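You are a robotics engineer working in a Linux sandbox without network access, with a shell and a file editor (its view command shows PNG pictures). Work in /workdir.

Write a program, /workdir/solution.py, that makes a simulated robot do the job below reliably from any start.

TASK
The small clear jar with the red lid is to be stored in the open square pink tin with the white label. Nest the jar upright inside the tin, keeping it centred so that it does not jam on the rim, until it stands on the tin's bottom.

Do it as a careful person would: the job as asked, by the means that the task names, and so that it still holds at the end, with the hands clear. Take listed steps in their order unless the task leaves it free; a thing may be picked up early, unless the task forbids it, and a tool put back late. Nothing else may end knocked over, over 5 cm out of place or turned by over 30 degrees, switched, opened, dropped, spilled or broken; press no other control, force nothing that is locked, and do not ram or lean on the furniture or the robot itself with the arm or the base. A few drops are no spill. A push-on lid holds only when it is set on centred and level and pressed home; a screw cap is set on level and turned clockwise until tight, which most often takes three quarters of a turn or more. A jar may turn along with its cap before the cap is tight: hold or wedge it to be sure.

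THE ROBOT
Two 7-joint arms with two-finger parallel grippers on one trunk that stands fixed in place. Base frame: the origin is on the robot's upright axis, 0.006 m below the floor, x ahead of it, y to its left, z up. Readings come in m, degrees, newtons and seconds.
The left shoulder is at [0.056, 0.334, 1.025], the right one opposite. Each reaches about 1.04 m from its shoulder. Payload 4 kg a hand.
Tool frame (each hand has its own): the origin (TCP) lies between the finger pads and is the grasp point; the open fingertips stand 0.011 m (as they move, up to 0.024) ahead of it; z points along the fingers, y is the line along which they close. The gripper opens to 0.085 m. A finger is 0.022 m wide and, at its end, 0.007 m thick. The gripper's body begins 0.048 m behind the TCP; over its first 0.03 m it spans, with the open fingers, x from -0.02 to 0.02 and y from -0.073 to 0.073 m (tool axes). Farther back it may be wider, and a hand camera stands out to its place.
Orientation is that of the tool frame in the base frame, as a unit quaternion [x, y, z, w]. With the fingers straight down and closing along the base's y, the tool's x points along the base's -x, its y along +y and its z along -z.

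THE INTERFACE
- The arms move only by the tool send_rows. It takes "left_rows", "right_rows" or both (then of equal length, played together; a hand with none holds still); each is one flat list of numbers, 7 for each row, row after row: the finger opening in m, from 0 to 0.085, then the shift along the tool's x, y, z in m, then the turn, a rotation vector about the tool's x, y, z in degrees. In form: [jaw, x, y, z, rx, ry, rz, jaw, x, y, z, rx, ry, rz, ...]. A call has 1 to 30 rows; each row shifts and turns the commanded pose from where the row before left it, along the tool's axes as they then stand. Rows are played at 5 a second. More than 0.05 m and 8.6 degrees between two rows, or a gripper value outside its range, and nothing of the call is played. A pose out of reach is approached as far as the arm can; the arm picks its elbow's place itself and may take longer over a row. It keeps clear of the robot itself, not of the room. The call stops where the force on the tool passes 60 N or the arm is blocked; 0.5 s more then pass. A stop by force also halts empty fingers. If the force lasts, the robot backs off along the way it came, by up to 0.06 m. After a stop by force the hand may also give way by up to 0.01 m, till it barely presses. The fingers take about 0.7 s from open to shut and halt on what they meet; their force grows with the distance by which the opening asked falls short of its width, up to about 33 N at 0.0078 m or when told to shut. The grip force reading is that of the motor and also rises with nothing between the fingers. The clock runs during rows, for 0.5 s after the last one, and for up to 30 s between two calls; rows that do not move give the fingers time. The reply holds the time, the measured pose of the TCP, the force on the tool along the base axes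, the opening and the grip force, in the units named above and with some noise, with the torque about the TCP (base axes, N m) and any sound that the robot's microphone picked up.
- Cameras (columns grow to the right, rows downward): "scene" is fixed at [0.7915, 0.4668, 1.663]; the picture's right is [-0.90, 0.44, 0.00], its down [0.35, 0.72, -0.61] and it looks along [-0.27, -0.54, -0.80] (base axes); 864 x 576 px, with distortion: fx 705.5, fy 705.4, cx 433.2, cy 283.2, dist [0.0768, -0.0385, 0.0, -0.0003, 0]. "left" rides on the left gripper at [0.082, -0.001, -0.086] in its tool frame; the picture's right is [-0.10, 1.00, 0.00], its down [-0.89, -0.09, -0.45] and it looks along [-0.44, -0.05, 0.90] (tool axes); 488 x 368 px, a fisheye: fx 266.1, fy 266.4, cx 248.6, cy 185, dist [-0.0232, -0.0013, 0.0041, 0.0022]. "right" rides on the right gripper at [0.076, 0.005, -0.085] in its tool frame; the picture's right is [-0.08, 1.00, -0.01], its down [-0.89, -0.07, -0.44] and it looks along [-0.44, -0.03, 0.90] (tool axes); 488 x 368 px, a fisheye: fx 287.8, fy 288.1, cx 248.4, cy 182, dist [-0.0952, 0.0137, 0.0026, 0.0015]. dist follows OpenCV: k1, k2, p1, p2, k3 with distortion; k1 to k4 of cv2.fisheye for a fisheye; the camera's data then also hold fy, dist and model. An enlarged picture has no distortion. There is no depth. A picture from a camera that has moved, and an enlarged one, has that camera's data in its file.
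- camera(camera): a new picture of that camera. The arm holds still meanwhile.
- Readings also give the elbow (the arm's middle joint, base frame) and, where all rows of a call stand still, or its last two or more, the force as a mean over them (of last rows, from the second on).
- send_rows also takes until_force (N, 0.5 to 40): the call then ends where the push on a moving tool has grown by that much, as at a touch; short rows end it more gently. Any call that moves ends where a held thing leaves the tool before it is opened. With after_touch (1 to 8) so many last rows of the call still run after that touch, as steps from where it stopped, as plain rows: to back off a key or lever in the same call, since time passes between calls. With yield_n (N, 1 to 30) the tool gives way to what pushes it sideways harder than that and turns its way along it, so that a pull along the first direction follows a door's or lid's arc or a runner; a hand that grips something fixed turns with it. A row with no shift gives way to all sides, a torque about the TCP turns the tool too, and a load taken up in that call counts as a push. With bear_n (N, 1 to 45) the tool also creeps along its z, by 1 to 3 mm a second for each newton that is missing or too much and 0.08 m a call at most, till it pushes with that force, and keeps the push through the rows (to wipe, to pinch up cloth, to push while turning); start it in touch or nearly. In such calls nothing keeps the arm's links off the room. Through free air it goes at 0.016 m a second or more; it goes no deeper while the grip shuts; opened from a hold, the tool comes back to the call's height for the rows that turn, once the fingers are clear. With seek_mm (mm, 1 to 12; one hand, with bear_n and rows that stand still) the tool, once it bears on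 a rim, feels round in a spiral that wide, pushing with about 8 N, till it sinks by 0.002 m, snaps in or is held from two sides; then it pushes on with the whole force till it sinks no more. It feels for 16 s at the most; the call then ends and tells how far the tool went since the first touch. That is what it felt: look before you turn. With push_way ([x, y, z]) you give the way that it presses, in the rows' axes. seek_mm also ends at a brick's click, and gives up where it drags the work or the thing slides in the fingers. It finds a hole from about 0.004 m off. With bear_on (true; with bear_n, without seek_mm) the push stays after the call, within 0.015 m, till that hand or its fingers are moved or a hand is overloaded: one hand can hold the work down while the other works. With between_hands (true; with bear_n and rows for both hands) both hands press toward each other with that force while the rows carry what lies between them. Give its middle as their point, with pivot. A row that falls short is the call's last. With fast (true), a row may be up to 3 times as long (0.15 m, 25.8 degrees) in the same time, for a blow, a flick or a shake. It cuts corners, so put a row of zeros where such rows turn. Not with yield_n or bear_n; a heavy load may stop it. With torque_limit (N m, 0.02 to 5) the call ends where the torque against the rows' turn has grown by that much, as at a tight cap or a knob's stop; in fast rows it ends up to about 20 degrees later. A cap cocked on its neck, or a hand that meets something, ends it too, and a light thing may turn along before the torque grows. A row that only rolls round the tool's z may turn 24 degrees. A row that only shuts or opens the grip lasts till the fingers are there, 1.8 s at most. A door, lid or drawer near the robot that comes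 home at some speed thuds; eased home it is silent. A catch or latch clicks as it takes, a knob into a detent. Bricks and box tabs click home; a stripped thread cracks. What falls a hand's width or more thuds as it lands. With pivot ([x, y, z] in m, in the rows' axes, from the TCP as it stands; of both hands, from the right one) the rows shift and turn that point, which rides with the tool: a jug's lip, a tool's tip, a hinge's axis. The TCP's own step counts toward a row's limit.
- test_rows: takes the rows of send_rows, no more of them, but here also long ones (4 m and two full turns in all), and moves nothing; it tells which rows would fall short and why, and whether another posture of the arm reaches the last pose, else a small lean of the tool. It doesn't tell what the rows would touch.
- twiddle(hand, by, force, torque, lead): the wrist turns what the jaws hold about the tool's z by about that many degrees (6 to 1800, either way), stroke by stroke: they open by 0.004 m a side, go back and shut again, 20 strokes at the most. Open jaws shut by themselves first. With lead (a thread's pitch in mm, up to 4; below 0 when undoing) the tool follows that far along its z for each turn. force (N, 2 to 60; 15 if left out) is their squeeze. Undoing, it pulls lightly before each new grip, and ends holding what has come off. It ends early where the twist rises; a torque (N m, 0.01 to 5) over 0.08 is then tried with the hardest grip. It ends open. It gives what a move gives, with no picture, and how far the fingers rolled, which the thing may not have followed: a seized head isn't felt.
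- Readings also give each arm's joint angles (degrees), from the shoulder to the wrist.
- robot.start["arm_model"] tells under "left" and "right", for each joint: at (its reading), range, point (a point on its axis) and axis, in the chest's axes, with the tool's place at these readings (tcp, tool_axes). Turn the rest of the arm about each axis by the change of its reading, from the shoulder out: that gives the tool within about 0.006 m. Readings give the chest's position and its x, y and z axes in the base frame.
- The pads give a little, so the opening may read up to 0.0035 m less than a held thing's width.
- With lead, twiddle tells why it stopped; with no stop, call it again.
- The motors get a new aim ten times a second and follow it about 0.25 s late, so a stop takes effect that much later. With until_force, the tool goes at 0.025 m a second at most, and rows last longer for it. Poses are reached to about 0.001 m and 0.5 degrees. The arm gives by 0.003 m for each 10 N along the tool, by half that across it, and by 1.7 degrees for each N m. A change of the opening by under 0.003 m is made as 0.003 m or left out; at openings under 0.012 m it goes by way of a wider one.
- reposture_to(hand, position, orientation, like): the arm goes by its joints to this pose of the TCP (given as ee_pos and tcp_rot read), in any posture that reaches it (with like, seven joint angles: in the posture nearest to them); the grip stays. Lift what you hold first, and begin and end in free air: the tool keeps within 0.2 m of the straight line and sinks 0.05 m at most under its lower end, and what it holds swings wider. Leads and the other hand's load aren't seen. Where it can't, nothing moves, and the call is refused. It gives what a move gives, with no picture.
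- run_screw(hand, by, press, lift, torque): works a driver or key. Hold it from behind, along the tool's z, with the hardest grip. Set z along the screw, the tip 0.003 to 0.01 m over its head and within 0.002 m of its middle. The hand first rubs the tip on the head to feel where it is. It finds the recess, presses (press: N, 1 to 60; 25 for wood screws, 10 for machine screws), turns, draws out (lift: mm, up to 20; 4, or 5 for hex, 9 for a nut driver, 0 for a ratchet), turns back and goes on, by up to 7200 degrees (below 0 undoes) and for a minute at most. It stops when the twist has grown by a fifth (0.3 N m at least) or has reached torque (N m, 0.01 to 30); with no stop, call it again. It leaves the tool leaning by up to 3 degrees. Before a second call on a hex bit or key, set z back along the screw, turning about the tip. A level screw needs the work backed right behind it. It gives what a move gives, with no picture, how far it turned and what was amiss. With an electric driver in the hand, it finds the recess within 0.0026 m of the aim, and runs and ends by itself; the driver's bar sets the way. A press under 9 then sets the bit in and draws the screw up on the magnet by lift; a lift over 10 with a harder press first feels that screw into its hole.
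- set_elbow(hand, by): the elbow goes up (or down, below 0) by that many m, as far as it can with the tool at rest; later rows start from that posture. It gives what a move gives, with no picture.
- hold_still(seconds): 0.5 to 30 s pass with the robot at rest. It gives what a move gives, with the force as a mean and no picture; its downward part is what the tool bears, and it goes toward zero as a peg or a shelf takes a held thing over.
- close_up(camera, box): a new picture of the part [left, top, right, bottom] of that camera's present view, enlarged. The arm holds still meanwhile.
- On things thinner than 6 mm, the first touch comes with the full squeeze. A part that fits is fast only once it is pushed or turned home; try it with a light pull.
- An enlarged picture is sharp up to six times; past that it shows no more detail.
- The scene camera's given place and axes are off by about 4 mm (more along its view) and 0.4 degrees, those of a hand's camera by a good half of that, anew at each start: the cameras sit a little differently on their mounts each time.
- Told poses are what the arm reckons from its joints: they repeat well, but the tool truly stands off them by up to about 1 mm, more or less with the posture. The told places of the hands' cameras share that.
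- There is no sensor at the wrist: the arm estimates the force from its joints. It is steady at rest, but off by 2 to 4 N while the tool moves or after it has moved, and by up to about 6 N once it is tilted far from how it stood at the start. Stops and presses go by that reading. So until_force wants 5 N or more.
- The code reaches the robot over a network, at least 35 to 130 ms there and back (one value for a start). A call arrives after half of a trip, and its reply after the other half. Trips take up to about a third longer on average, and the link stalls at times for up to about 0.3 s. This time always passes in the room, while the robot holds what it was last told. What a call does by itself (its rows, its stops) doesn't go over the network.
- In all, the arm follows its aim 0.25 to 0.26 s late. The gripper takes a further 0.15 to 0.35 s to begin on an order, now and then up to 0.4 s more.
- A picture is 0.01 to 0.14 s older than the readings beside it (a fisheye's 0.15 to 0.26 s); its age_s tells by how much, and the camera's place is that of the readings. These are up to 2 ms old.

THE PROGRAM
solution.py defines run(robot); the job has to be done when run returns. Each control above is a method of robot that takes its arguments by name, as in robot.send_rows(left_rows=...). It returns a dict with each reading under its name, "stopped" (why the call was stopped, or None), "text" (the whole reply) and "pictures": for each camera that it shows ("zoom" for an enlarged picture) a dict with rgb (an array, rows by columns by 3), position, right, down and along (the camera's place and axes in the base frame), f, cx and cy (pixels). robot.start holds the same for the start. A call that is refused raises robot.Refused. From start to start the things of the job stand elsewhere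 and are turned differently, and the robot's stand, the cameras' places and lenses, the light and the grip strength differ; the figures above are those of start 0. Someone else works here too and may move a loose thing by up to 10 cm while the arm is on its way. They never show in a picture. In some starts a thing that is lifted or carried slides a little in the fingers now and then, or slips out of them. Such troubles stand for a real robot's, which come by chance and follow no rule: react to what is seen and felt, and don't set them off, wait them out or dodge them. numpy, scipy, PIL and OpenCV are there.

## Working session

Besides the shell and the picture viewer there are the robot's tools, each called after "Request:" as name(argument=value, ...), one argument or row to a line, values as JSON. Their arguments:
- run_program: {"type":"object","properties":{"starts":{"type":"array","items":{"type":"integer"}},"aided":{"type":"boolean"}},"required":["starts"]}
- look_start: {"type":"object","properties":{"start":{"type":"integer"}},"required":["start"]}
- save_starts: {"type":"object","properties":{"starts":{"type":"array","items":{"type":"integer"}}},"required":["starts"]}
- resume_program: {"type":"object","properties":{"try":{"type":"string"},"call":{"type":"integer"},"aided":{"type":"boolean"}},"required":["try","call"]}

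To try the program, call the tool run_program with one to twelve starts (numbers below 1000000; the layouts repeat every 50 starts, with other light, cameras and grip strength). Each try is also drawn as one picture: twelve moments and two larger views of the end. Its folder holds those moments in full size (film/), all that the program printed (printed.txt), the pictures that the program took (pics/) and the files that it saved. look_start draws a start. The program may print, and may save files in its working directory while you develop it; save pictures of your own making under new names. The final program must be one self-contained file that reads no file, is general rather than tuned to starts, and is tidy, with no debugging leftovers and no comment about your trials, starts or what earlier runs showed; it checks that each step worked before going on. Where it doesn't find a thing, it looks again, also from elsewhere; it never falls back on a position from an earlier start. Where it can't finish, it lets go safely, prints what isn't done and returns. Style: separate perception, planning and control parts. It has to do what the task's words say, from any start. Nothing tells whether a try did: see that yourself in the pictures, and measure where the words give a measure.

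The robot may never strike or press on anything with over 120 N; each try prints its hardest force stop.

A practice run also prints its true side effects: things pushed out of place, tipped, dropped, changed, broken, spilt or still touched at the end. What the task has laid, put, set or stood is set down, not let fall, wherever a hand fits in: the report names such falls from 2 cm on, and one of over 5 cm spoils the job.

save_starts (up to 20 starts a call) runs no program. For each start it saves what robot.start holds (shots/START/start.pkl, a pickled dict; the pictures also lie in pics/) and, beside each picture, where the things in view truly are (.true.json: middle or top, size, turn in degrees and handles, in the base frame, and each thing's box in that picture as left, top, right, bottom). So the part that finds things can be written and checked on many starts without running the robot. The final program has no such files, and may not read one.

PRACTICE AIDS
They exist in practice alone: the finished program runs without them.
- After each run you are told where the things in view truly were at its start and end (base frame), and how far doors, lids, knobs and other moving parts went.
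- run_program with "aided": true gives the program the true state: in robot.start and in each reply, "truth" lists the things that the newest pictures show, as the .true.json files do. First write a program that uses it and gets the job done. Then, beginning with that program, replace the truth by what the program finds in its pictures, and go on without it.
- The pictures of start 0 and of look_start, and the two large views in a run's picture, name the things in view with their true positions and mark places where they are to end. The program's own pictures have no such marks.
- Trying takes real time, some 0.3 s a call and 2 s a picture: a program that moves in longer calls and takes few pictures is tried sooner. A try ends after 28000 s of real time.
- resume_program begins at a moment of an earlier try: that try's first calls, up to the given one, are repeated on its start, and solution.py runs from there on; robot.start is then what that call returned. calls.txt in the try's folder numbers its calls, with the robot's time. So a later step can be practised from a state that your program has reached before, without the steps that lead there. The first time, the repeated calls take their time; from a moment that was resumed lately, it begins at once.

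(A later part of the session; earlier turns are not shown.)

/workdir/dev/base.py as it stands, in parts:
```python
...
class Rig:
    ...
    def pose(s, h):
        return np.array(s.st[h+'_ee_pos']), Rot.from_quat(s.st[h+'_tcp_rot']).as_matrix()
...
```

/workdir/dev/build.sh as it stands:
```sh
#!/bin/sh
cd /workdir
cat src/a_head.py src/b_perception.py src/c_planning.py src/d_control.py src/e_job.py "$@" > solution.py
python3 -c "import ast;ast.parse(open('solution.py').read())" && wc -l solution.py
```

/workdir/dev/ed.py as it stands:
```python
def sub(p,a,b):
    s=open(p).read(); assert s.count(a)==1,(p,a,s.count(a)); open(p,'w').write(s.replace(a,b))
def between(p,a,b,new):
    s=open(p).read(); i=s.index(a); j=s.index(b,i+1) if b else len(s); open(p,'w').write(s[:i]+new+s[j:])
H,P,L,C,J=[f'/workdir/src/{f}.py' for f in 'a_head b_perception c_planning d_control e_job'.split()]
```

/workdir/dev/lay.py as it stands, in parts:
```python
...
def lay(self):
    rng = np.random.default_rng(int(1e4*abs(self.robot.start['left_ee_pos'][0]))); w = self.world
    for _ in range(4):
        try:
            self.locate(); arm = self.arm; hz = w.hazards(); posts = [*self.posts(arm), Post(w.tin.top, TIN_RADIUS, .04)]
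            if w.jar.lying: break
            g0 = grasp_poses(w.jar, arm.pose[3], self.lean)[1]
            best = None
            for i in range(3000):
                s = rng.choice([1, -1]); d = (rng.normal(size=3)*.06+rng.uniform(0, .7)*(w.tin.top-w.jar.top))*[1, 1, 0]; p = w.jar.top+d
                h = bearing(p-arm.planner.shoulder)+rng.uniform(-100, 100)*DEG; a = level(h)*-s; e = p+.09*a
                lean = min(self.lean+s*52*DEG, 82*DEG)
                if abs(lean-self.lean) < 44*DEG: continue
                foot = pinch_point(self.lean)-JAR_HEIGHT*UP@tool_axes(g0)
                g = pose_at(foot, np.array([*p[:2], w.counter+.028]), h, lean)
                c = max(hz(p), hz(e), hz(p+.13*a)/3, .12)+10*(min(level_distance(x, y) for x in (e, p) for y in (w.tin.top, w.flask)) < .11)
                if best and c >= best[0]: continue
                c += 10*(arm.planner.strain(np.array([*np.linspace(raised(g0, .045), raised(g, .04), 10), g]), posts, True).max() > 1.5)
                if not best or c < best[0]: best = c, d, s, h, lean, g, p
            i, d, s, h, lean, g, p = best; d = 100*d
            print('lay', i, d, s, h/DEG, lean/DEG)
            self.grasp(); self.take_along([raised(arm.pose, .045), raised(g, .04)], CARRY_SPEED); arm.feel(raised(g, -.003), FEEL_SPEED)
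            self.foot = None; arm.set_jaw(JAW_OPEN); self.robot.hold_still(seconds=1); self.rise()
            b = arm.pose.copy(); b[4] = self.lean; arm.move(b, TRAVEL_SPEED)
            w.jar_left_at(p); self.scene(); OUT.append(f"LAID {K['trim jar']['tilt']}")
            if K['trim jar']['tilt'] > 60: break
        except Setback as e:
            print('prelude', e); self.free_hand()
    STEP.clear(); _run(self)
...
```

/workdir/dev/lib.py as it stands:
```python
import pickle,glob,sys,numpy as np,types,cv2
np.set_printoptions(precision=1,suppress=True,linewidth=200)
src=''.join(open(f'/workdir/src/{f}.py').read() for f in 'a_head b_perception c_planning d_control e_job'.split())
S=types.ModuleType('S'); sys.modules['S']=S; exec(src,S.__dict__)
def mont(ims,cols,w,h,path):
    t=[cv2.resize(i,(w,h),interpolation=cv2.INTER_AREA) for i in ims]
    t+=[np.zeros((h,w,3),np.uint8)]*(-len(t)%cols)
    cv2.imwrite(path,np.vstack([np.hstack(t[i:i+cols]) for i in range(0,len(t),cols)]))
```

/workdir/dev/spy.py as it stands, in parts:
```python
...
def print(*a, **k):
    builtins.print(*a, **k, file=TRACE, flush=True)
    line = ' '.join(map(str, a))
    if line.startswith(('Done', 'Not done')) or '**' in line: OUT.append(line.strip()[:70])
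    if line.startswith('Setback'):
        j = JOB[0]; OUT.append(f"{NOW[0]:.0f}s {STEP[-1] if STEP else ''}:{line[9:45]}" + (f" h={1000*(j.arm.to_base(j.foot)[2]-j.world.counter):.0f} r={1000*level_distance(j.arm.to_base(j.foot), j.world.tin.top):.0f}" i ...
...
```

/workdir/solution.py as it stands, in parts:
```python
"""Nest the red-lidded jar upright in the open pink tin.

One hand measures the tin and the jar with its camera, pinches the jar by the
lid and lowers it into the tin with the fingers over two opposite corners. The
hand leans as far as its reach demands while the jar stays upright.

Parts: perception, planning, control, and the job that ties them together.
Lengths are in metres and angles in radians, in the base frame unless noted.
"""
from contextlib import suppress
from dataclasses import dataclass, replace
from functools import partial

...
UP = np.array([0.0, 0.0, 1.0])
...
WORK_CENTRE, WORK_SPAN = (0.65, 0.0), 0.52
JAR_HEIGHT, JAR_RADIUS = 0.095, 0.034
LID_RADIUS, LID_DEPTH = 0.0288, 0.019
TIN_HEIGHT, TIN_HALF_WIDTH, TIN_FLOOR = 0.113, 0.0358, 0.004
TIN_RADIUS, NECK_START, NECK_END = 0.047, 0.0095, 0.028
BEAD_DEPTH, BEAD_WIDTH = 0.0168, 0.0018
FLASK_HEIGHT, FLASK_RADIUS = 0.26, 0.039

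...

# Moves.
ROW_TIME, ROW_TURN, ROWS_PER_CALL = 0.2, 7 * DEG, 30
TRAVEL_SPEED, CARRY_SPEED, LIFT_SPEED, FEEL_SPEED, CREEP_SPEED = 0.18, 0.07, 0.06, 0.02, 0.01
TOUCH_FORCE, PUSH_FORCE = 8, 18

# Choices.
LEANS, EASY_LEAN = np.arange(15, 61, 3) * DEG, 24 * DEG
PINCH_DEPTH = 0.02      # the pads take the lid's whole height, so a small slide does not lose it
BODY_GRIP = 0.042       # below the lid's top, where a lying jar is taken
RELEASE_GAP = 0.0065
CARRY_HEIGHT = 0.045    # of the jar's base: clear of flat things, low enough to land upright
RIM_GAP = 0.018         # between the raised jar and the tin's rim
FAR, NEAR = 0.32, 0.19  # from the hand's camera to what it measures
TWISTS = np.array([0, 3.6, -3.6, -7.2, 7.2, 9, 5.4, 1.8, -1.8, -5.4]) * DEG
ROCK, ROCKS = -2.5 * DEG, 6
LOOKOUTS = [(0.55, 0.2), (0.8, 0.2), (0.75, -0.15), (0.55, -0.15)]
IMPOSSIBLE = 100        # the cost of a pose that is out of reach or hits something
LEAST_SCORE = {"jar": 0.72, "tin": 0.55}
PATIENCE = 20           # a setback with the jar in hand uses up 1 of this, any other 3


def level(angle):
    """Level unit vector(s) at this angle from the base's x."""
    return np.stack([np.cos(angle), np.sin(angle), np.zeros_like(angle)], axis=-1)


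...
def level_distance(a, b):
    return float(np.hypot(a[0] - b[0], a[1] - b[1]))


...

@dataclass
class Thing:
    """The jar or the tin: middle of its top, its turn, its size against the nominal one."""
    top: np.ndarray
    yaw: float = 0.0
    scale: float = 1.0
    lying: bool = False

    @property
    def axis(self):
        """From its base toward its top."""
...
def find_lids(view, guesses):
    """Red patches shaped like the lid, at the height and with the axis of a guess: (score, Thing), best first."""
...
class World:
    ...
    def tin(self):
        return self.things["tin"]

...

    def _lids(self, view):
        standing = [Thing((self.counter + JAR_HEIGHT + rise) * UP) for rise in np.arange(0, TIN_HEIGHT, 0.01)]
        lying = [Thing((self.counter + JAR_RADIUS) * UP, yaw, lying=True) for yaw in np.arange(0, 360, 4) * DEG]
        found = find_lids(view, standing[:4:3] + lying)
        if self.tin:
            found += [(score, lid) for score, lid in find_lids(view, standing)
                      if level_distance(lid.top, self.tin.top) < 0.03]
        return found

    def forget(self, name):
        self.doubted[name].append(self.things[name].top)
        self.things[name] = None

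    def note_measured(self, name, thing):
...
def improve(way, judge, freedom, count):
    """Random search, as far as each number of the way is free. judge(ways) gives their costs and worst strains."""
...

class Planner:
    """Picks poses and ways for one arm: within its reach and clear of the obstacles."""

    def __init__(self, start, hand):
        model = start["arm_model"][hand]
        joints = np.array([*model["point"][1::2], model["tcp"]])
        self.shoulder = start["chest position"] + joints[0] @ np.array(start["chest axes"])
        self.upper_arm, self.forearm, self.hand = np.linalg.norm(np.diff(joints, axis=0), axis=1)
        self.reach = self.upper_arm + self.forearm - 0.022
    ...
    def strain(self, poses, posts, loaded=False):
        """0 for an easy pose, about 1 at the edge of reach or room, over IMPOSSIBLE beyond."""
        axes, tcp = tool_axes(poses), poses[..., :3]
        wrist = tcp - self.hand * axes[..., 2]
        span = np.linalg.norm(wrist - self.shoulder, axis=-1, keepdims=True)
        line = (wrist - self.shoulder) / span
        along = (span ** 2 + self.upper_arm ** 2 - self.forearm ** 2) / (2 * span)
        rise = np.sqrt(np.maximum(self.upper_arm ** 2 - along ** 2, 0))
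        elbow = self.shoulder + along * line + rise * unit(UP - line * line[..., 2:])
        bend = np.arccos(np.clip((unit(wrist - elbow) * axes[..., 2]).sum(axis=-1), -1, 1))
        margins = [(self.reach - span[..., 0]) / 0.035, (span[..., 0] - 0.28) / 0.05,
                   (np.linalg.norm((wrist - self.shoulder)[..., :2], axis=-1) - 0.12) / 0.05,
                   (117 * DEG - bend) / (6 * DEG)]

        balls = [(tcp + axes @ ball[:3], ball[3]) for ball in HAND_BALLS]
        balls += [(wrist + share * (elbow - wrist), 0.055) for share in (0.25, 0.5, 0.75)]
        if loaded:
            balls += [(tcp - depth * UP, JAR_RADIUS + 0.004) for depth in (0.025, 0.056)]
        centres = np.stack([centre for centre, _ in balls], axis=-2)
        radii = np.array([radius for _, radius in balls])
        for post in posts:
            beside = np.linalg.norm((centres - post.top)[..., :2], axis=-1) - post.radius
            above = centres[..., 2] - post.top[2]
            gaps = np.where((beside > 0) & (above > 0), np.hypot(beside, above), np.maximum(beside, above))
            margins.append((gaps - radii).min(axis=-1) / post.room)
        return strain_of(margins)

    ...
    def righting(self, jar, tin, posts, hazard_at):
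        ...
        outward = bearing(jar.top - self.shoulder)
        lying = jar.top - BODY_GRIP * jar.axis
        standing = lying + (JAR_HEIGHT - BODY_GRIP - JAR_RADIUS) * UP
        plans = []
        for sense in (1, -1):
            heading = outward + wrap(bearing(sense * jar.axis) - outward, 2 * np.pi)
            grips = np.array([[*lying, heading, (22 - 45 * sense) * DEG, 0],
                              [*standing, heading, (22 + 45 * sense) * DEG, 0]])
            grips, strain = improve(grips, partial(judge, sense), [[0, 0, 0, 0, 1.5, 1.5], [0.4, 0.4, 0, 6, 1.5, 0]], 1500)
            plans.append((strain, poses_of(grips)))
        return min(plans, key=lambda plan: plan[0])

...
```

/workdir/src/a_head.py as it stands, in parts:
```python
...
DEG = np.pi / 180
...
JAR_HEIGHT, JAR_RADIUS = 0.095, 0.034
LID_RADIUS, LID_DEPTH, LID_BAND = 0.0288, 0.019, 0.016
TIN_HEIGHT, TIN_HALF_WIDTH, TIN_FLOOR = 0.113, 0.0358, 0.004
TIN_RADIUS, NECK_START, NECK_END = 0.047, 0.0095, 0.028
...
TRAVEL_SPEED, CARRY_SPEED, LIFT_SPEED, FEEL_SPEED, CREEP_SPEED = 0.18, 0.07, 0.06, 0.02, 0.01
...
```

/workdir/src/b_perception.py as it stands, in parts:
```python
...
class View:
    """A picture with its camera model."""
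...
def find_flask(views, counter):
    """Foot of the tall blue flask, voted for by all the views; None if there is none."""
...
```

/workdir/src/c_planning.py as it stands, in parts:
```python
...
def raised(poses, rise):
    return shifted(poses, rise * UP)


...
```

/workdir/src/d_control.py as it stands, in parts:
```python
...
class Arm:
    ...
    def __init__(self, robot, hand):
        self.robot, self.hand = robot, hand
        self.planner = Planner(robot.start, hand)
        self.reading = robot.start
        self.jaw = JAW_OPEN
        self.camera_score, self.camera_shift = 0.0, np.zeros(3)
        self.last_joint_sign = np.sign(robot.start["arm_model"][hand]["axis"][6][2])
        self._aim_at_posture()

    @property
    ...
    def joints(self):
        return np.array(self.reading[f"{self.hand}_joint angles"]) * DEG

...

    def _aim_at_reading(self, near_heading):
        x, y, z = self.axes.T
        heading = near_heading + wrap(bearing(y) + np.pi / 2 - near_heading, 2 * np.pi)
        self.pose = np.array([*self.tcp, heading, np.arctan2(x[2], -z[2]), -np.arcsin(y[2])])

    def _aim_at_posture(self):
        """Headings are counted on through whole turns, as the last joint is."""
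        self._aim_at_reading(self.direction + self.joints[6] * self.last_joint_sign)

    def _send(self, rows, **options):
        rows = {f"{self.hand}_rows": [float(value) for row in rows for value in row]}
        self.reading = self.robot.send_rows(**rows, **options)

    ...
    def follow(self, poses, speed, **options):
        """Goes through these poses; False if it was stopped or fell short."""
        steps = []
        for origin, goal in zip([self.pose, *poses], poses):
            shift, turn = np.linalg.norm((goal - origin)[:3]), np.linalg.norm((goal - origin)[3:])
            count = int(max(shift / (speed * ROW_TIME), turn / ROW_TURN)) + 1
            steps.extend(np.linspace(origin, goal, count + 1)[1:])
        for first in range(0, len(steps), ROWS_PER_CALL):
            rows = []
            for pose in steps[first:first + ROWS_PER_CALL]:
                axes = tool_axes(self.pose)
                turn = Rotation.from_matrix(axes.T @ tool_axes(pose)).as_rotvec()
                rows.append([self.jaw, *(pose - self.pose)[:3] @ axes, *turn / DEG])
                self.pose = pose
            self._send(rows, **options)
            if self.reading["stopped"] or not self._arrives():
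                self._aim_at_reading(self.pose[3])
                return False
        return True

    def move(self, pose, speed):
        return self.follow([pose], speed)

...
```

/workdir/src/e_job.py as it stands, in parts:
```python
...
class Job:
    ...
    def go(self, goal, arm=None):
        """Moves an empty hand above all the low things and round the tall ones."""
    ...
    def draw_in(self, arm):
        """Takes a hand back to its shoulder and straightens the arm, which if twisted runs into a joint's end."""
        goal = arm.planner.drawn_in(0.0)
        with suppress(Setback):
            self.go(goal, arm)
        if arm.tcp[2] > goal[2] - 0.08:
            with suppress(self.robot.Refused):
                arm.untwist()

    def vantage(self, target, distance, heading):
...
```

```bash
cd /workdir && python3 - <<'E'
import sys; sys.path.insert(0,'dev')
from ed import *
sub(C,'''        self.last_joint_sign = np.sign(robot.start["arm_model"][hand]["axis"][6][2])
        self._aim_at_posture()
''','''        self._aim_at_reading(self.direction + self.joints[6] * np.sign(robot.start["arm_model"][hand]["axis"][6][2]))
''')
between(C,'    def _aim_at_posture(','    def _send(','')
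sub(C,'''    def _aim_at_reading(self, near_heading):
''','''    def _aim_at_reading(self, near_heading):
        """Takes the measured pose for the commanded one. Headings count on through whole turns, as joints do."""
''')
sub(C,"self._aim_at_posture()","self._aim_at_reading(0.0)")
sub(C,'''            rows = []
''','''            rows, heading = [], self.pose[3]
''')
sub(C,"self._aim_at_reading(self.pose[3])","self._aim_at_reading((heading + self.pose[3]) / 2)")
sub(J,'''        with suppress(Setback):
            self.go(goal, arm)
''','''        try:
            self.go(goal, arm)
        except Setback:
            arm.move(raised(arm.pose, max(goal[2] - arm.pose[2], 0)), LIFT_SPEED)
''')
open('dev/flip.py','w').write('''
# ---- development injection: draw both arms in from wherever they are ----
def flip(self):
    for a in (self.arm, self.idle):
        q = a.joints/DEG; a._aim_at_reading(a.direction); self.draw_in(a); OUT.append(f"{q} -> {a.joints/DEG}")
Job.run = flip
''')
E
sh dev/build.sh dev/spy.py dev/flip.py; tail -3 runs/030_start255/calls.txt runs/030_start266/calls.txt; grep -n " 6[0-9]\.[0-9] s" runs/030_start255/calls.txt; grep " 18[0-5]\.[0-9] s" runs/030_start266/calls.txt
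```

```text
1418 solution.py
42:42 60.6 s send_rows
43:43 61.7 s hold_still
44:44 62.5 s send_rows
45:45 63.5 s hold_still
46:46 64.8 s send_rows
47:47 64.9 s camera
48:48 66.0 s hold_still
49:49 66.1 s camera
50:50 67.2 s hold_still
51:51 67.2 s camera
52:52 68.5 s send_rows
53:53 69.6 s hold_still
160 180.7 s send_rows
161 181.7 s hold_still
162 182.9 s send_rows
163 183.0 s camera
164 184.1 s hold_still
165 184.1 s camera
166 185.2 s hold_still
167 185.2 s cameratail: option used in invalid context -- 3
```

Request:
resume_program(
  try="030_start255",
  call=46,
  aided=true,
)

```text
start 255: the program ran to its end; ended at 82 s after 7 calls; force stops 0; side effects: none; picture: runs/031_start255/film.png
truly, at the start (base frame, m): trim jar middle [0.4, 0.223, 0.849], turned 122.0 degrees; tea tin middle [0.438, -0.202, 0.858], turned 95.0 degrees; flask cup middle [0.506, 0.147, 1.034], turned -14.0 degrees; vacuum flask middle [0.506, 0.147, 0.928], turned -14.0 degrees; lid middle [0.552, -0.19, 0.811], turned -55.0 degrees; sponge middle [0.351, 0.061, 0.818]; teaspoon middle [0.368, -0.348, 0.809], turned -26.0 degrees; kettle lid middle [0.679, -0.417, 1.016], turned to -0.0 degrees (shut 0.0, open 82.0); enamel mug middle [0.702, -0.196, 0.842], turned 141.0 degrees; enamel mug middle [0.778, -0.037, 0.842], turned 8.0 degrees
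truly, at the end (base frame, m): trim jar middle [0.439, 0.266, 0.849], turned 122.0 degrees; tea tin middle [0.438, -0.202, 0.858], turned 95.0 degrees; flask cup middle [0.506, 0.147, 1.034], turned -14.0 degrees; vacuum flask middle [0.506, 0.147, 0.928], turned -14.0 degrees; kettle lid middle [0.679, -0.417, 1.016], turned to -0.0 degrees (shut 0.0, open 82.0); teaspoon middle [0.368, -0.348, 0.809], turned -26.0 degrees; lunch box lid middle [0.447, -0.609, 0.869], turned to -0.0 degrees (shut 0.0, open 105.0)
truly, parts that move: kettle lid turns from 0 (shut) to 82 (open) degrees: -0 at the start, -0 to -0 on the way, -0 at the end; kettle switch turns from 0 (shut) to 14 (open) degrees: 0 at the start, 0 to 0 on the way, 0 at the end; lunch box lid turns from 0 (shut) to 105 (open) degrees: -0 at the start, -0 to -0 on the way, -0 at the end
[-20.1  -2.3  -1.6  81.5  -0.1 101.2   1.3] -> [-11.9  -2.6  -9.9  81.6  -0.4 100.8   1.9] | [ 145.8  -38.4  -35.2   97.5  -22.6  117.4 -175.6] -> [  5.9  -2.6   6.4  81.9   0.6 100.8   0.7]
```

Request:
resume_program(
  try="030_start266",
  call=162,
  aided=true,
)

```text
start 266: the program ran to its end; ended at 205 s after 5 calls; force stops 0; side effects: jar tipped; picture: runs/032_start266/film.png
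truly, at the start (base frame, m): trim jar middle [0.853, 0.045, 0.856], turned -154.0 degrees; tea tin middle [0.767, -0.346, 0.865], turned -168.0 degrees
truly, at the end (base frame, m): trim jar middle [0.782, -0.172, 0.843], turned -56.0 degrees; tea tin middle [0.767, -0.346, 0.865], turned -168.0 degrees
truly, parts that move: lunch box lid turns from 0 (shut) to 105 (open) degrees: -0 at the start, -0 to -0 on the way, -0 at the end
[-22.4  -3.2  30.6  81.8   1.6 100.8  -1.6] -> [  1.5  -2.2   2.5  81.3   0.1 100.9   1.1] | [  33.7   61.2  121.    53.7   97.  -108.  -175.4] -> [ -5.   -3.   -3.5  82.1  -0.2 100.6   1.6]
```

```bash
cd /workdir && python3 - <<'E'
import sys; sys.path.insert(0,'dev')
from ed import *
sub('dev/lay.py',"            print('lay'","            if i > .6: OUT.append('not laid'); break\n            print('lay'")
E
cp -r src dev/src_032; sh dev/build.sh dev/spy.py dev/lay.py
```

```text
1457 solution.py
```

Request:
run_program(
  starts=[255,266,253,254,256,261,264,270,272,273,274,278],
  aided=true,
)

```text
start 255: the program ran to its end; ended at 206 s after 170 calls; force stops 0; side effects: vacuum flask was pushed out of place; picture: runs/033_start255/film.png
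truly, at the start (base frame, m): trim jar middle [0.4, 0.223, 0.849], turned 122.0 degrees; tea tin middle [0.438, -0.202, 0.858], turned 95.0 degrees; flask cup middle [0.506, 0.147, 1.034], turned -14.0 degrees; vacuum flask middle [0.506, 0.147, 0.928], turned -14.0 degrees; lid middle [0.552, -0.19, 0.811], turned -55.0 degrees; sponge middle [0.351, 0.061, 0.818]; teaspoon middle [0.368, -0.348, 0.809], turned -26.0 degrees; kettle lid middle [0.679, -0.417, 1.016], turned to -0.0 degrees (shut 0.0, open 82.0); enamel mug middle [0.702, -0.196, 0.842], turned 141.0 degrees; enamel mug middle [0.778, -0.037, 0.842], turned 8.0 degrees
truly, at the end (base frame, m): trim jar middle [0.436, -0.203, 0.853], turned 84.0 degrees; tea tin middle [0.436, -0.203, 0.858], turned 93.0 degrees; lid middle [0.552, -0.19, 0.811], turned -55.0 degrees; teaspoon middle [0.368, -0.348, 0.809], turned -26.0 degrees; sponge middle [0.351, 0.061, 0.818]; flask cup middle [0.543, 0.124, 1.034], turned 25.0 degrees; vacuum flask middle [0.543, 0.124, 0.928], turned 25.0 degrees; enamel mug middle [0.702, -0.196, 0.842], turned 141.0 degrees; kettle lid middle [0.679, -0.417, 1.016], turned to -0.0 degrees (shut 0.0, open 82.0); kettle middle [0.689, -0.443, 0.916], turned -69.0 degrees; kettle base middle [0.677, -0.413, 0.813], turned -69.0 degrees; enamel mug middle [0.778, -0.037, 0.842], turned 8.0 degrees; kettle switch middle [0.607, -0.5, 0.84], turned to 0.0 degrees (shut 0.0, open 14.0)
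truly, parts that move: kettle lid turns from 0 (shut) to 82 (open) degrees: -0 at the start, -0 to -0 on the way, -0 at the end; kettle switch turns from 0 (shut) to 14 (open) degrees: 0 at the start, 0 to 0 on the way, 0 at the end; lunch box lid turns from 0 (shut) to 105 (open) degrees: -0 at the start, -0 to -0 on the way, -0 at the end
** t=48.7 vacuum flask moved [ 37. -23.   0.] since t=43.5 | ** t=48.7 flask cup moved [ 37. -23.   0.] since t=43.5 | LAID 90 | STOOD 0 | Done: the jar stands upright on the tin's bottom.

start 266: the program ran to its end; ended at 236 s after 231 calls; force stops 0; side effects: none; picture: runs/033_start266/film.png
truly, at the start (base frame, m): trim jar middle [0.853, 0.045, 0.856], turned -154.0 degrees; tea tin middle [0.767, -0.346, 0.865], turned -168.0 degrees
truly, at the end (base frame, m): trim jar middle [0.767, -0.347, 0.86], turned 112.0 degrees; tea tin middle [0.767, -0.347, 0.865], turned -169.0 degrees; teaspoon middle [0.805, -0.478, 0.816], turned 45.0 degrees; sponge middle [0.749, -0.069, 0.825]; lid middle [0.965, -0.384, 0.818], turned 50.0 degrees; flask cup middle [0.987, -0.038, 1.041], turned 41.0 degrees; vacuum flask middle [0.987, -0.038, 0.935], turned 41.0 degrees; lunch box lid middle [0.813, -0.728, 0.876], turned to -0.0 degrees (shut 0.0, open 105.0)
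truly, parts that move: lunch box lid turns from 0 (shut) to 105 (open) degrees: -0 at the start, -0 to -0 on the way, -0 at the end; kettle lid turns from 0 (shut) to 82 (open) degrees: -0 at the start, -0 to -0 on the way, -0 at the end; kettle switch turns from 0 (shut) to 14 (open) degrees: 0 at the start, 0 to 0 on the way, 0 at the end
not laid | 73s carry:the jar is not in the fingers. h=46 r=99 | 114s carry:the jar is not in the fingers. h=45 r=102 | 154s carry:the jar is not in the fingers. h=44 r=107 | Done: the jar stands upright on the tin's bottom.

start 253: the program ran to its end; ended at 117 s after 106 calls; force stops 0; side effects: none; picture: runs/033_start253/film.png
truly, at the start (base frame, m): trim jar middle [0.692, 0.193, 0.85], turned -54.0 degrees; tea tin middle [0.852, 0.003, 0.859], turned -101.0 degrees
truly, at the end (base frame, m): trim jar middle [0.84, -0.067, 0.854], turned -55.0 degrees; tea tin middle [0.84, -0.067, 0.859], turned -99.0 degrees; sponge middle [0.697, 0.021, 0.819]; lid middle [0.936, -0.221, 0.812], turned 52.0 degrees; teaspoon middle [0.702, -0.329, 0.81], turned 18.0 degrees; enamel mug middle [1.061, -0.173, 0.843], turned 105.0 degrees; enamel mug middle [1.075, 0.009, 0.843], turned 10.0 degrees; flask cup middle [0.965, 0.213, 1.035], turned 36.0 degrees; vacuum flask middle [0.965, 0.213, 0.929], turned 36.0 degrees; enamel mug middle [1.099, 0.162, 0.843], turned 9.0 degrees; kettle lid middle [1.06, -0.448, 1.017], turned to -0.0 degrees (shut 0.0, open 82.0)
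truly, parts that move: kettle lid turns from 0 (shut) to 82 (open) degrees: -0 at the start, -0 to -0 on the way, -0 at the end
** t=20.9 tea tin moved [ -9. -59.   0.] since t=18.5 | ** t=22.0 tea tin moved [ -2. -11.   0.] since t=20.9 | not laid | Done: the jar stands upright on the tin's bottom.

start 254: the program ran to its end; ended at 279 s after 208 calls; force stops 0; side effects: none; picture: runs/033_start254/film.png
truly, at the start (base frame, m): trim jar middle [0.782, 0.067, 0.845], turned 145.0 degrees; tea tin middle [0.722, -0.214, 0.854], turned -167.0 degrees
truly, at the end (base frame, m): trim jar middle [0.723, -0.214, 0.849], turned 146.0 degrees; tea tin middle [0.723, -0.214, 0.854], turned -168.0 degrees; teaspoon middle [0.714, -0.335, 0.804], turned -5.0 degrees; sponge middle [0.701, -0.009, 0.813]; lid middle [0.892, -0.289, 0.806], turned -35.0 degrees; enamel mug middle [0.976, -0.092, 0.837], turned 109.0 degrees; flask cup middle [0.945, 0.051, 1.029], turned 33.0 degrees; vacuum flask middle [0.945, 0.051, 0.924], turned 33.0 degrees; enamel mug middle [1.062, -0.253, 0.837], turned 150.0 degrees
truly, parts that move: kettle lid turns from 0 (shut) to 82 (open) degrees: -0 at the start, -0 to -0 on the way, -0 at the end; lunch box lid turns from 0 (shut) to 105 (open) degrees: -0 at the start, -0 to -0 on the way, -0 at the end
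LAID 90 | STOOD 0 | 159s carry:the jar is not in the fingers. h=46 r=109 | Done: the jar stands upright on the tin's bottom.

start 256: the program ran to its end; ended at 220 s after 159 calls; force stops 0; side effects: none; picture: runs/033_start256/film.png
truly, at the start (base frame, m): trim jar middle [0.732, 0.268, 0.851], turned -97.0 degrees; tea tin middle [0.871, 0.015, 0.86], turned -163.0 degrees
truly, at the end (base frame, m): trim jar middle [0.866, 0.016, 0.855], turned -64.0 degrees; tea tin middle [0.866, 0.016, 0.86], turned -163.0 degrees; sponge middle [0.738, 0.129, 0.819]; flask cup middle [0.974, 0.253, 1.035], turned -3.0 degrees; vacuum flask middle [0.974, 0.253, 0.93], turned -3.0 degrees; lid middle [0.946, -0.15, 0.812], turned -19.0 degrees; enamel mug middle [1.066, 0.14, 0.843], turned 84.0 degrees; enamel mug middle [1.101, 0.263, 0.843], turned -27.0 degrees; teaspoon middle [0.832, -0.313, 0.81], turned 66.0 degrees; enamel mug middle [1.18, 0.031, 0.843], turned 74.0 degrees
LAID 90 | STOOD 0 | Done: the jar stands upright on the tin's bottom.

start 261: the program ran to its end; ended at 279 s after 210 calls; force stops 0; side effects: none; picture: runs/033_start261/film.png
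truly, at the start (base frame, m): trim jar middle [0.768, 0.194, 0.845], turned -149.0 degrees; tea tin middle [0.751, -0.095, 0.854], turned -60.0 degrees
truly, at the end (base frame, m): trim jar middle [0.751, -0.093, 0.849], turned -88.0 degrees; tea tin middle [0.751, -0.093, 0.854], turned -60.0 degrees; sponge middle [0.731, 0.074, 0.814]; flask cup middle [0.93, 0.081, 1.03], turned -2.0 degrees; vacuum flask middle [0.93, 0.081, 0.924], turned -2.0 degrees; teaspoon middle [0.759, -0.332, 0.805], turned 51.0 degrees; lid middle [0.888, -0.262, 0.807], turned 31.0 degrees; enamel mug middle [1.092, -0.019, 0.838], turned 46.0 degrees
LAID 90 | STOOD 0 | Done: the jar stands upright on the tin's bottom.

start 264: the program ran to its end; ended at 211 s after 171 calls; force stops 0; side effects: none; picture: runs/033_start264/film.png
truly, at the start (base frame, m): trim jar middle [0.794, 0.258, 0.849], turned 81.0 degrees; tea tin middle [0.674, -0.061, 0.858], turned -98.0 degrees
truly, at the end (base frame, m): trim jar middle [0.674, -0.06, 0.853], turned -88.0 degrees; tea tin middle [0.674, -0.06, 0.858], turned -97.0 degrees; sponge middle [0.678, 0.044, 0.818]; teaspoon middle [0.724, -0.283, 0.809], turned 34.0 degrees; lid middle [0.93, -0.203, 0.811], turned 21.0 degrees; enamel mug middle [1.004, -0.006, 0.842], turned 82.0 degrees; flask cup middle [0.959, 0.228, 1.034], turned -10.0 degrees; vacuum flask middle [0.959, 0.228, 0.928], turned -10.0 degrees
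LAID 90 | STOOD 0 | Done: the jar stands upright on the tin's bottom.

start 270: the program ran to its end; ended at 187 s after 170 calls; force stops 0; side effects: none; picture: runs/033_start270/film.png
truly, at the start (base frame, m): trim jar middle [0.783, 0.283, 0.843], turned 65.0 degrees; tea tin middle [0.796, -0.138, 0.852], turned -76.0 degrees
truly, at the end (base frame, m): trim jar middle [0.867, -0.179, 0.847], turned -13.0 degrees; tea tin middle [0.867, -0.179, 0.852], turned -76.0 degrees; teaspoon middle [0.797, -0.259, 0.802], turned 3.0 degrees; lid middle [0.949, -0.108, 0.804], turned -46.0 degrees; sponge middle [0.701, 0.145, 0.811]; kettle lid middle [1.095, -0.334, 1.01], turned to -0.0 degrees (shut 0.0, open 82.0); flask cup middle [0.894, 0.225, 1.027], turned -22.0 degrees; enamel mug middle [1.123, -0.046, 0.835], turned 117.0 degrees; vacuum flask middle [0.894, 0.225, 0.922], turned -22.0 degrees; kettle middle [1.106, -0.36, 0.909], turned -66.0 degrees; kettle switch middle [1.027, -0.422, 0.833], turned to 0.0 degrees (shut 0.0, open 14.0); kettle base middle [1.093, -0.332, 0.807], turned -66.0 degrees; enamel mug middle [1.111, 0.151, 0.835], turned 20.0 degrees
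truly, parts that move: kettle lid turns from 0 (shut) to 82 (open) degrees: -0 at the start, -0 to -0 on the way, -0 at the end; kettle switch turns from 0 (shut) to 14 (open) degrees: 0 at the start, 0 to 0 on the way, 0 at the end; lunch box lid turns from 0 (shut) to 105 (open) degrees: -0 at the start, -0 to -0 on the way, -0 at the end
** t=26.5 tea tin moved [ 22. -12.   0.] since t=24.4 | ** t=27.6 tea tin moved [ 51. -29.   0.] since t=26.5 | not laid | Done: the jar stands upright on the tin's bottom.

start 272: the program ran to its end; ended at 122 s after 116 calls; force stops 0; side effects: none; picture: runs/033_start272/film.png
truly, at the start (base frame, m): trim jar middle [0.892, 0.114, 0.849], turned -107.0 degrees; tea tin middle [0.675, 0.055, 0.858], turned -107.0 degrees
truly, at the end (base frame, m): trim jar middle [0.674, 0.056, 0.853], turned -152.0 degrees; tea tin middle [0.674, 0.056, 0.858], turned -106.0 degrees; sponge middle [0.745, 0.248, 0.817]; flask cup middle [0.971, 0.224, 1.033], turned -27.0 degrees; vacuum flask middle [0.971, 0.224, 0.928], turned -27.0 degrees; lid middle [0.953, -0.113, 0.81], turned -23.0 degrees
not laid | Done: the jar stands upright on the tin's bottom.

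start 273: the program ran to its end; ended at 335 s after 294 calls; force stops 0; side effects: none; picture: runs/033_start273/film.png
truly, at the start (base frame, m): trim jar middle [0.746, 0.057, 0.845], turned 59.0 degrees; tea tin middle [0.608, -0.031, 0.854], turned -76.0 degrees
truly, at the end (base frame, m): trim jar middle [0.605, -0.029, 0.849], turned -33.0 degrees; tea tin middle [0.605, -0.029, 0.854], turned -77.0 degrees; sponge middle [0.626, 0.096, 0.814]; flask cup middle [0.837, 0.108, 1.029], turned -6.0 degrees; vacuum flask middle [0.837, 0.108, 0.924], turned -6.0 degrees; lid middle [0.813, -0.23, 0.806], turned -54.0 degrees
** t=39.9 trim jar moved [  3. -63.   0.] since t=36.5 | LAID 90 | ** t=165.6 sponge moved [-1.  2.  4.] since t=160.9 | ** t=169.7 sponge moved [-2. -7. -5.] since t=168.2 | STOOD 90 | 194s :the jar lies on its side. | STOOD 0 | Done: the jar stands upright on the tin's bottom.

start 274: the program ran to its end; ended at 214 s after 165 calls; force stops 0; side effects: none; picture: runs/033_start274/film.png
truly, at the start (base frame, m): trim jar middle [0.485, 0.125, 0.839], turned -97.0 degrees; tea tin middle [0.498, -0.123, 0.848], turned 109.0 degrees; flask cup middle [0.646, 0.223, 1.023], turned 4.0 degrees; vacuum flask middle [0.646, 0.223, 0.918], turned 4.0 degrees; sponge middle [0.55, -0.001, 0.807]
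truly, at the end (base frame, m): trim jar middle [0.496, -0.125, 0.843], turned -115.0 degrees; tea tin middle [0.496, -0.125, 0.848], turned 110.0 degrees; sponge middle [0.55, -0.001, 0.807]; teaspoon middle [0.608, -0.216, 0.798], turned -18.0 degrees; lid middle [0.734, -0.132, 0.8], turned 48.0 degrees; flask cup middle [0.646, 0.223, 1.023], turned 4.0 degrees; vacuum flask middle [0.646, 0.223, 0.918], turned 4.0 degrees; lunch box lid middle [0.59, -0.497, 0.858], turned to -0.0 degrees (shut 0.0, open 105.0)
truly, parts that move: lunch box lid turns from 0 (shut) to 105 (open) degrees: -0 at the start, -0 to -0 on the way, -0 at the end; kettle switch turns from 0 (shut) to 14 (open) degrees: 0 at the start, 0 to 0 on the way, 0 at the end
LAID 90 | STOOD 0 | Done: the jar stands upright on the tin's bottom.

start 278: the program ran to its end; ended at 154 s after 126 calls; force stops 0; side effects: none; picture: runs/033_start278/film.png
truly, at the start (base frame, m): trim jar middle [0.831, 0.16, 0.838], turned 175.0 degrees; tea tin middle [0.655, -0.222, 0.847], turned -66.0 degrees
truly, at the end (base frame, m): trim jar middle [0.657, -0.222, 0.842], turned 121.0 degrees; tea tin middle [0.657, -0.222, 0.847], turned -67.0 degrees; teaspoon middle [0.805, -0.356, 0.797], turned 7.0 degrees; sponge middle [0.791, 0.01, 0.807]; lid middle [0.92, -0.234, 0.799], turned -1.0 degrees
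truly, parts that move: kettle switch turns from 0 (shut) to 14 (open) degrees: 0 at the start, 0 to 0 on the way, 0 at the end; lunch box lid turns from 0 (shut) to 105 (open) degrees: -0 at the start, -0 to -0 on the way, -0 at the end
not laid | ** t=64.3 trim jar moved [-83. -35.   0.] since t=61.5 | 65s grasp:the lid is not where it belongs at t | Done: the jar stands upright on the tin's bottom.
```

```bash
cd /workdir && grep -A8 "^lay" runs/033_start255/trace.txt | cut -c1-200; echo; grep -n "take_hold\|before release\|stand_up\|felt at depth 1[0-9][0-9]\|\*\*\|out of reach" runs/033_start273/trace.txt | cut -c1-220; grep -h "out of reach\|blocked\|clear of" runs/033_*/trace.txt | cut -c1-200;  grep -h "re-aim" runs/033_*/trace.txt | awk '{print}' | grep -v " 100\.\| 101\." | head
```

```text
lay 0.12 [ 15.  -26.7  -0. ] 1 -11.004097092510136 76.0
t=37.5 fit jar err [ 0.7 -1.1  0.5] s=0.9967 tilt 0
t=40.7 fit jar err [ 0.5 -0.8  0.4] s=0.9967 tilt 0
t=43.5 take_hold o=0.0567 pose [23.5 24.   0. ] q=[ 50.3  45.  -28.7  78.2  48.6  52.4 -73. ]
t=43.5 grasp 
   ** t=48.7 vacuum flask moved [ 37. -23.   0.] since t=43.5
   ** t=48.7 flask cup moved [ 37. -23.   0.] since t=43.5
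t=62.4 survey jar err [-45.2  17.2 -34.1] s=0.9967 tilt 90 tin err [ 2.8 10.7 -0.1] s=0.9973 yaw 1.0 flask [53.8 13.6] [0.543, 0.124, 1.034]
      re-aim, tracking error [-0.3  0.6  0.3] q=[  2.7  -2.6   3.5  81.7   0.2 100.9   1. ]

15:   ** t=39.9 trim jar moved [  3. -63.   0.] since t=36.5
30:t=71.8 take_hold o=0.0572 pose [-8.4 24.   0. ] q=[ 29.9  54.9   1.8  51.7   8.5  51.1 -24.5]
34:      before release tilt 0 z 48 pose [-18.7  30.7  -0.2] q=[ 27.7  48.6  -1.9  60.    9.4  41.5 -15.5]
48:t=109.8 take_hold o=0.0572 pose [-27.2  24.    0. ] q=[24.  53.3 -6.4 55.5  6.9 47.5 -3.2]
58:t=156.4 take_hold o=0.0676 pose [-80.   63.1  12.1] q=[-23.3  93.2 -83.2  73.3  44.2  29.2  67.7]
59:   ** t=165.6 sponge moved [-1.  2.  4.] since t=160.9
62:      felt at depth 103.2 true 107 off [-193.4   86.8] jar-hand [-10.1  -0. ] tin-est [0.5 1.2] tilt 15 0 relyaw 7 tinyaw -76.0 head -79.5 lean -16.0
63:      before release tilt 15 z 54 pose [-79.5 -16.    0.2] q=[  7.2  64.5 -46.9  46.4  52.2  93.6  39.5]
64:   ** t=169.7 sponge moved [-2. -7. -5.] since t=168.2
66:t=175.2 stand_up tilt 90
85:t=236.6 take_hold o=0.0672 pose [-84.   61.1  -5.5] q=[-26.   67.  -16.5  67.5 -46.   73.2 122.6]
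88:      felt at depth 102.5 true 109 off [-222.   108.5] jar-hand [-8.7  1.8] tin-est [0.5 0.9] tilt 11 0 relyaw 10 tinyaw -76.0 head -75.6 lean -17.6
89:      before release tilt 11 z 52 pose [-75.6 -17.6   0. ] q=[25.8 58.  19.6 49.6 -1.  82.5 61.9]
91:t=255.3 stand_up tilt 0
103:t=283.0 take_hold o=0.0572 pose [-12.4  24.    0. ] q=[ 24.8  35.4  20.4  93.9 -24.6  30.4  20.9]
126:      before release tilt 0 z 73 pose [-37.9  23.9   0.1] q=[ 40.2  37.1  13.7  82.4 -17.8  38.5  18.7]
   t=54.0 F=[1.1, -2.0, -0.6] o=0.0851 left hand out of reach, approached as far as the arm can: row 10 (row 10: joint 6 at its end (1 is at the shoulder)
      re-aim, tracking error [253.4   0.1   0.1] q=[  5.9  -2.8   6.7 106.3  -1.4  21.4   2.3]
      re-aim, tracking error [ -3.5   0.5 -13.1] q=[ 13.9  59.5 -21.6  29.3   6.6 117.5 -26. ]
```

```bash
cd /workdir/dev && python3 - <<'E'
from lib import *
np.set_printoptions(precision=3)
L=pickle.load(open(f'../runs/033_start255/log.pkl','rb'))
views=[]
for n,k,rep,st,K in L:
    if n=='camera' and st['t']<35:
        views.append(S.View(rep['pictures'][k['camera']])); print(st['t'],k,S.find_flask(views,K['tea tin']['foot_top_z'][0]),K['vacuum flask']['centre'], K['trim jar']['centre'])
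E
sed -n 38,50p ../runs/033_start255/calls.txt
```

```text
0.0 {'camera': 'scene'} [0.506 0.16  0.802] [0.506, 0.147, 0.928] [0.4, 0.223, 0.849]
1.2 {'camera': 'left'} [0.498 0.144 0.802] [0.506, 0.147, 0.928] [0.4, 0.223, 0.849]
2.7 {'camera': 'right'} [0.498 0.144 0.802] [0.506, 0.147, 0.928] [0.4, 0.223, 0.849]
18.2 {'camera': 'right'} [0.498 0.144 0.802] [0.506, 0.147, 0.928] [0.4, 0.223, 0.849]
21.8 {'camera': 'right'} [0.498 0.144 0.802] [0.506, 0.147, 0.928] [0.4, 0.223, 0.849]
27.0 {'camera': 'right'} [0.498 0.144 0.802] [0.506, 0.147, 0.928] [0.4, 0.223, 0.849]
29.6 {'camera': 'right'} [0.498 0.144 0.802] [0.506, 0.147, 0.928] [0.4, 0.223, 0.849]
33.0 {'camera': 'right'} [0.506 0.144 0.802] [0.506, 0.147, 0.928] [0.4, 0.223, 0.849]
38 51.4 s send_rows
39 53.2 s send_rows
40 54.8 s hold_still
41 57.7 s send_rows
42 59.9 s send_rows
43 60.0 s camera
44 60.1 s camera
45 61.2 s hold_still
46 61.3 s camera
47 62.4 s hold_still
48 62.5 s camera
49 66.2 s send_rows
50 67.2 s reposture_to
```

```bash
cd /workdir && python3 - <<'E'
import sys; sys.path.insert(0,'dev')
from ed import *
between(H,'"""Nest the','from contextlib','''"""Nest the red-lidded jar upright in the open pink tin.

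One hand measures the tin and the jar with its camera, pinches the jar by the
lid and lowers it into the tin with the fingers over two opposite corners. The
hand leans as far as its reach demands while the jar stays upright. The fingers
do not fit between jar and tin, so they let go where they meet the tin, and the
jar's seat is then checked. A jar that has fallen over is first stood up.

Parts: perception, planning, control, and the job that ties them together.
Lengths are in metres and angles in radians, in the base frame unless noted.
"""
''')
sub(H,"LID_RADIUS, LID_DEPTH, LID_BAND = 0.0288, 0.019, 0.016\n","LID_RADIUS, LID_DEPTH, LID_BAND = 0.0288, 0.019, 0.016   # the band is its side without the rounded edges\n")
sub(H,'''TIN_HEIGHT, TIN_HALF_WIDTH, TIN_FLOOR = 0.113, 0.0358, 0.004
TIN_RADIUS, NECK_START, NECK_END = 0.047, 0.0095, 0.028
BEAD_DEPTH, BEAD_WIDTH = 0.0168, 0.0018
''','''TIN_HEIGHT, TIN_HALF_WIDTH, TIN_RADIUS, TIN_FLOOR = 0.113, 0.0358, 0.047, 0.004
NECK_START, NECK_END = 0.0095, 0.028                     # the tin's narrowest part, as depths below its rim
BEAD_DEPTH, BEAD_WIDTH = 0.0168, 0.0018                  # the ridge round the outside of that neck
''')
between(H,'# Moves.','def level(','''# Moves.
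ROW_TIME, ROW_TURN, ROWS_PER_CALL = 0.2, 7 * DEG, 30
TRAVEL_SPEED, CARRY_SPEED, LIFT_SPEED, FEEL_SPEED, CREEP_SPEED = 0.18, 0.07, 0.06, 0.02, 0.01
TOUCH_FORCE, PUSH_FORCE = 8, 18
PLAIN_POSTURE = [0, 0, 0, 80, 0, 100, 0]  # joint angles in degrees
LEANS, EASY_LEAN, STRAIGHT_WRIST_LEAN = np.arange(15, 61, 3) * DEG, 24 * DEG, 55 * DEG

# Handling.
PINCH_DEPTH = 0.02      # the pads take the lid's whole height
BODY_GRIP = 0.042       # from the lid's top to where a lying jar is taken
RELEASE_GAP = 0.0065
CARRY_HEIGHT = 0.045    # of the jar's base: clear of flat things, with little way to fall
RIM_GAP = 0.018         # between the raised jar and the tin's rim
TWISTS = np.array([0, 3.6, -3.6, -7.2, 7.2, 9, 5.4, 1.8, -1.8, -5.4]) * DEG  # turns that ease the jar into the neck
ROCK, ROCKS = -2.5 * DEG, 6  # size and number of the leans that free a wedged jar
PATIENCE = 20           # a setback with the jar in hand uses up 1 of this, any other 3

# Looking and planning.
FAR, NEAR = 0.32, 0.19  # from the hand's camera to what it measures
LOOKOUTS = WORK_CENTRE + np.array([(-0.1, 0.2), (0.15, 0.2), (0.1, -0.15), (-0.1, -0.15)])
LEAST_SCORE = {"jar": 0.72, "tin": 0.55}
IMPOSSIBLE = 100        # the cost of a pose that is out of reach or hits something


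''')
s=open(H).read().rstrip('\n')
open(H,'w').write(s+'''


@dataclass
class Post:
    """An obstacle as an upright cylinder, with the room to leave round it."""
    top: np.ndarray
    radius: float
    room: float
''')
between(L,'@dataclass\nclass Post','class Planner','')
for f in (P,L,C,J):
    s=open(f).read().strip('\n'); open(f,'w').write('\n\n'+s+'\n')
sub(L,'''        along = (span ** 2 + self.upper_arm ** 2 - self.forearm ** 2) / (2 * span)
        rise = np.sqrt(np.maximum(self.upper_arm ** 2 - along ** 2, 0))
        elbow = self.shoulder + along * line''','''        forward = (span ** 2 + self.upper_arm ** 2 - self.forearm ** 2) / (2 * span)
        rise = np.sqrt(np.maximum(self.upper_arm ** 2 - forward ** 2, 0))
        elbow = self.shoulder + forward * line''')
sub(L,'''            grips, strain = improve(grips, partial(judge, sense), [[0, 0, 0, 0, 1.5, 1.5], [0.4, 0.4, 0, 6, 1.5, 0]], 1500)
''','''            freedom = [[0, 0, 0, 0, 1.5, 1.5], [0.4, 0.4, 0, 6, 1.5, 0]]
            grips, strain = improve(grips, partial(judge, sense), freedom, 1500)
''')
between(P,'    def _lids(','    def forget(','''    def _lids(self, view):
        """The jar may stand on the counter or on a flat thing, lie any way round, or be at any depth in the tin."""
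        def standing(rises):
            return [Thing((self.counter + JAR_HEIGHT + rise) * UP) for rise in rises]

        lying = [Thing((self.counter + JAR_RADIUS) * UP, yaw, lying=True) for yaw in np.arange(0, 360, 4) * DEG]
        found = find_lids(view, standing([0, 0.03]) + lying)
        if self.tin:
            found += [(score, lid) for score, lid in find_lids(view, standing(np.arange(0, TIN_HEIGHT, 0.01)))
                      if level_distance(lid.top, self.tin.top) < 0.03]
        return found

''')
E
sh dev/build.sh; awk 'length>120{print FILENAME": "FNR": "length}' solution.py; python3 -m pyflakes solution.py 2>&1 | head; python3 -m pycodestyle --max-line-length=120 solution.py 2>&1 | head; python3 - <<'E'
import re,ast
s=open('/workdir/solution.py').read(); t=ast.parse(s)
names={n.name for n in ast.walk(t) if isinstance(n,(ast.FunctionDef,ast.ClassDef))}|{n.id for n in ast.walk(t) if isinstance(n,ast.Name) and isinstance(n.ctx,ast.Store)}|{n.attr for n in ast.walk(t) if isinstance(n,ast.Attribute) and isinstance(n.ctx,ast.Store)}
print([n for n in names if len(re.findall(r'\b'+n+r'\b',s))<2])
E
sh dev/build.sh dev/spy.py
```

```text
1330 solution.py
python3.13: No module named pyflakes
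python3.13: No module named pycodestyle
[]
1421 solution.py
```

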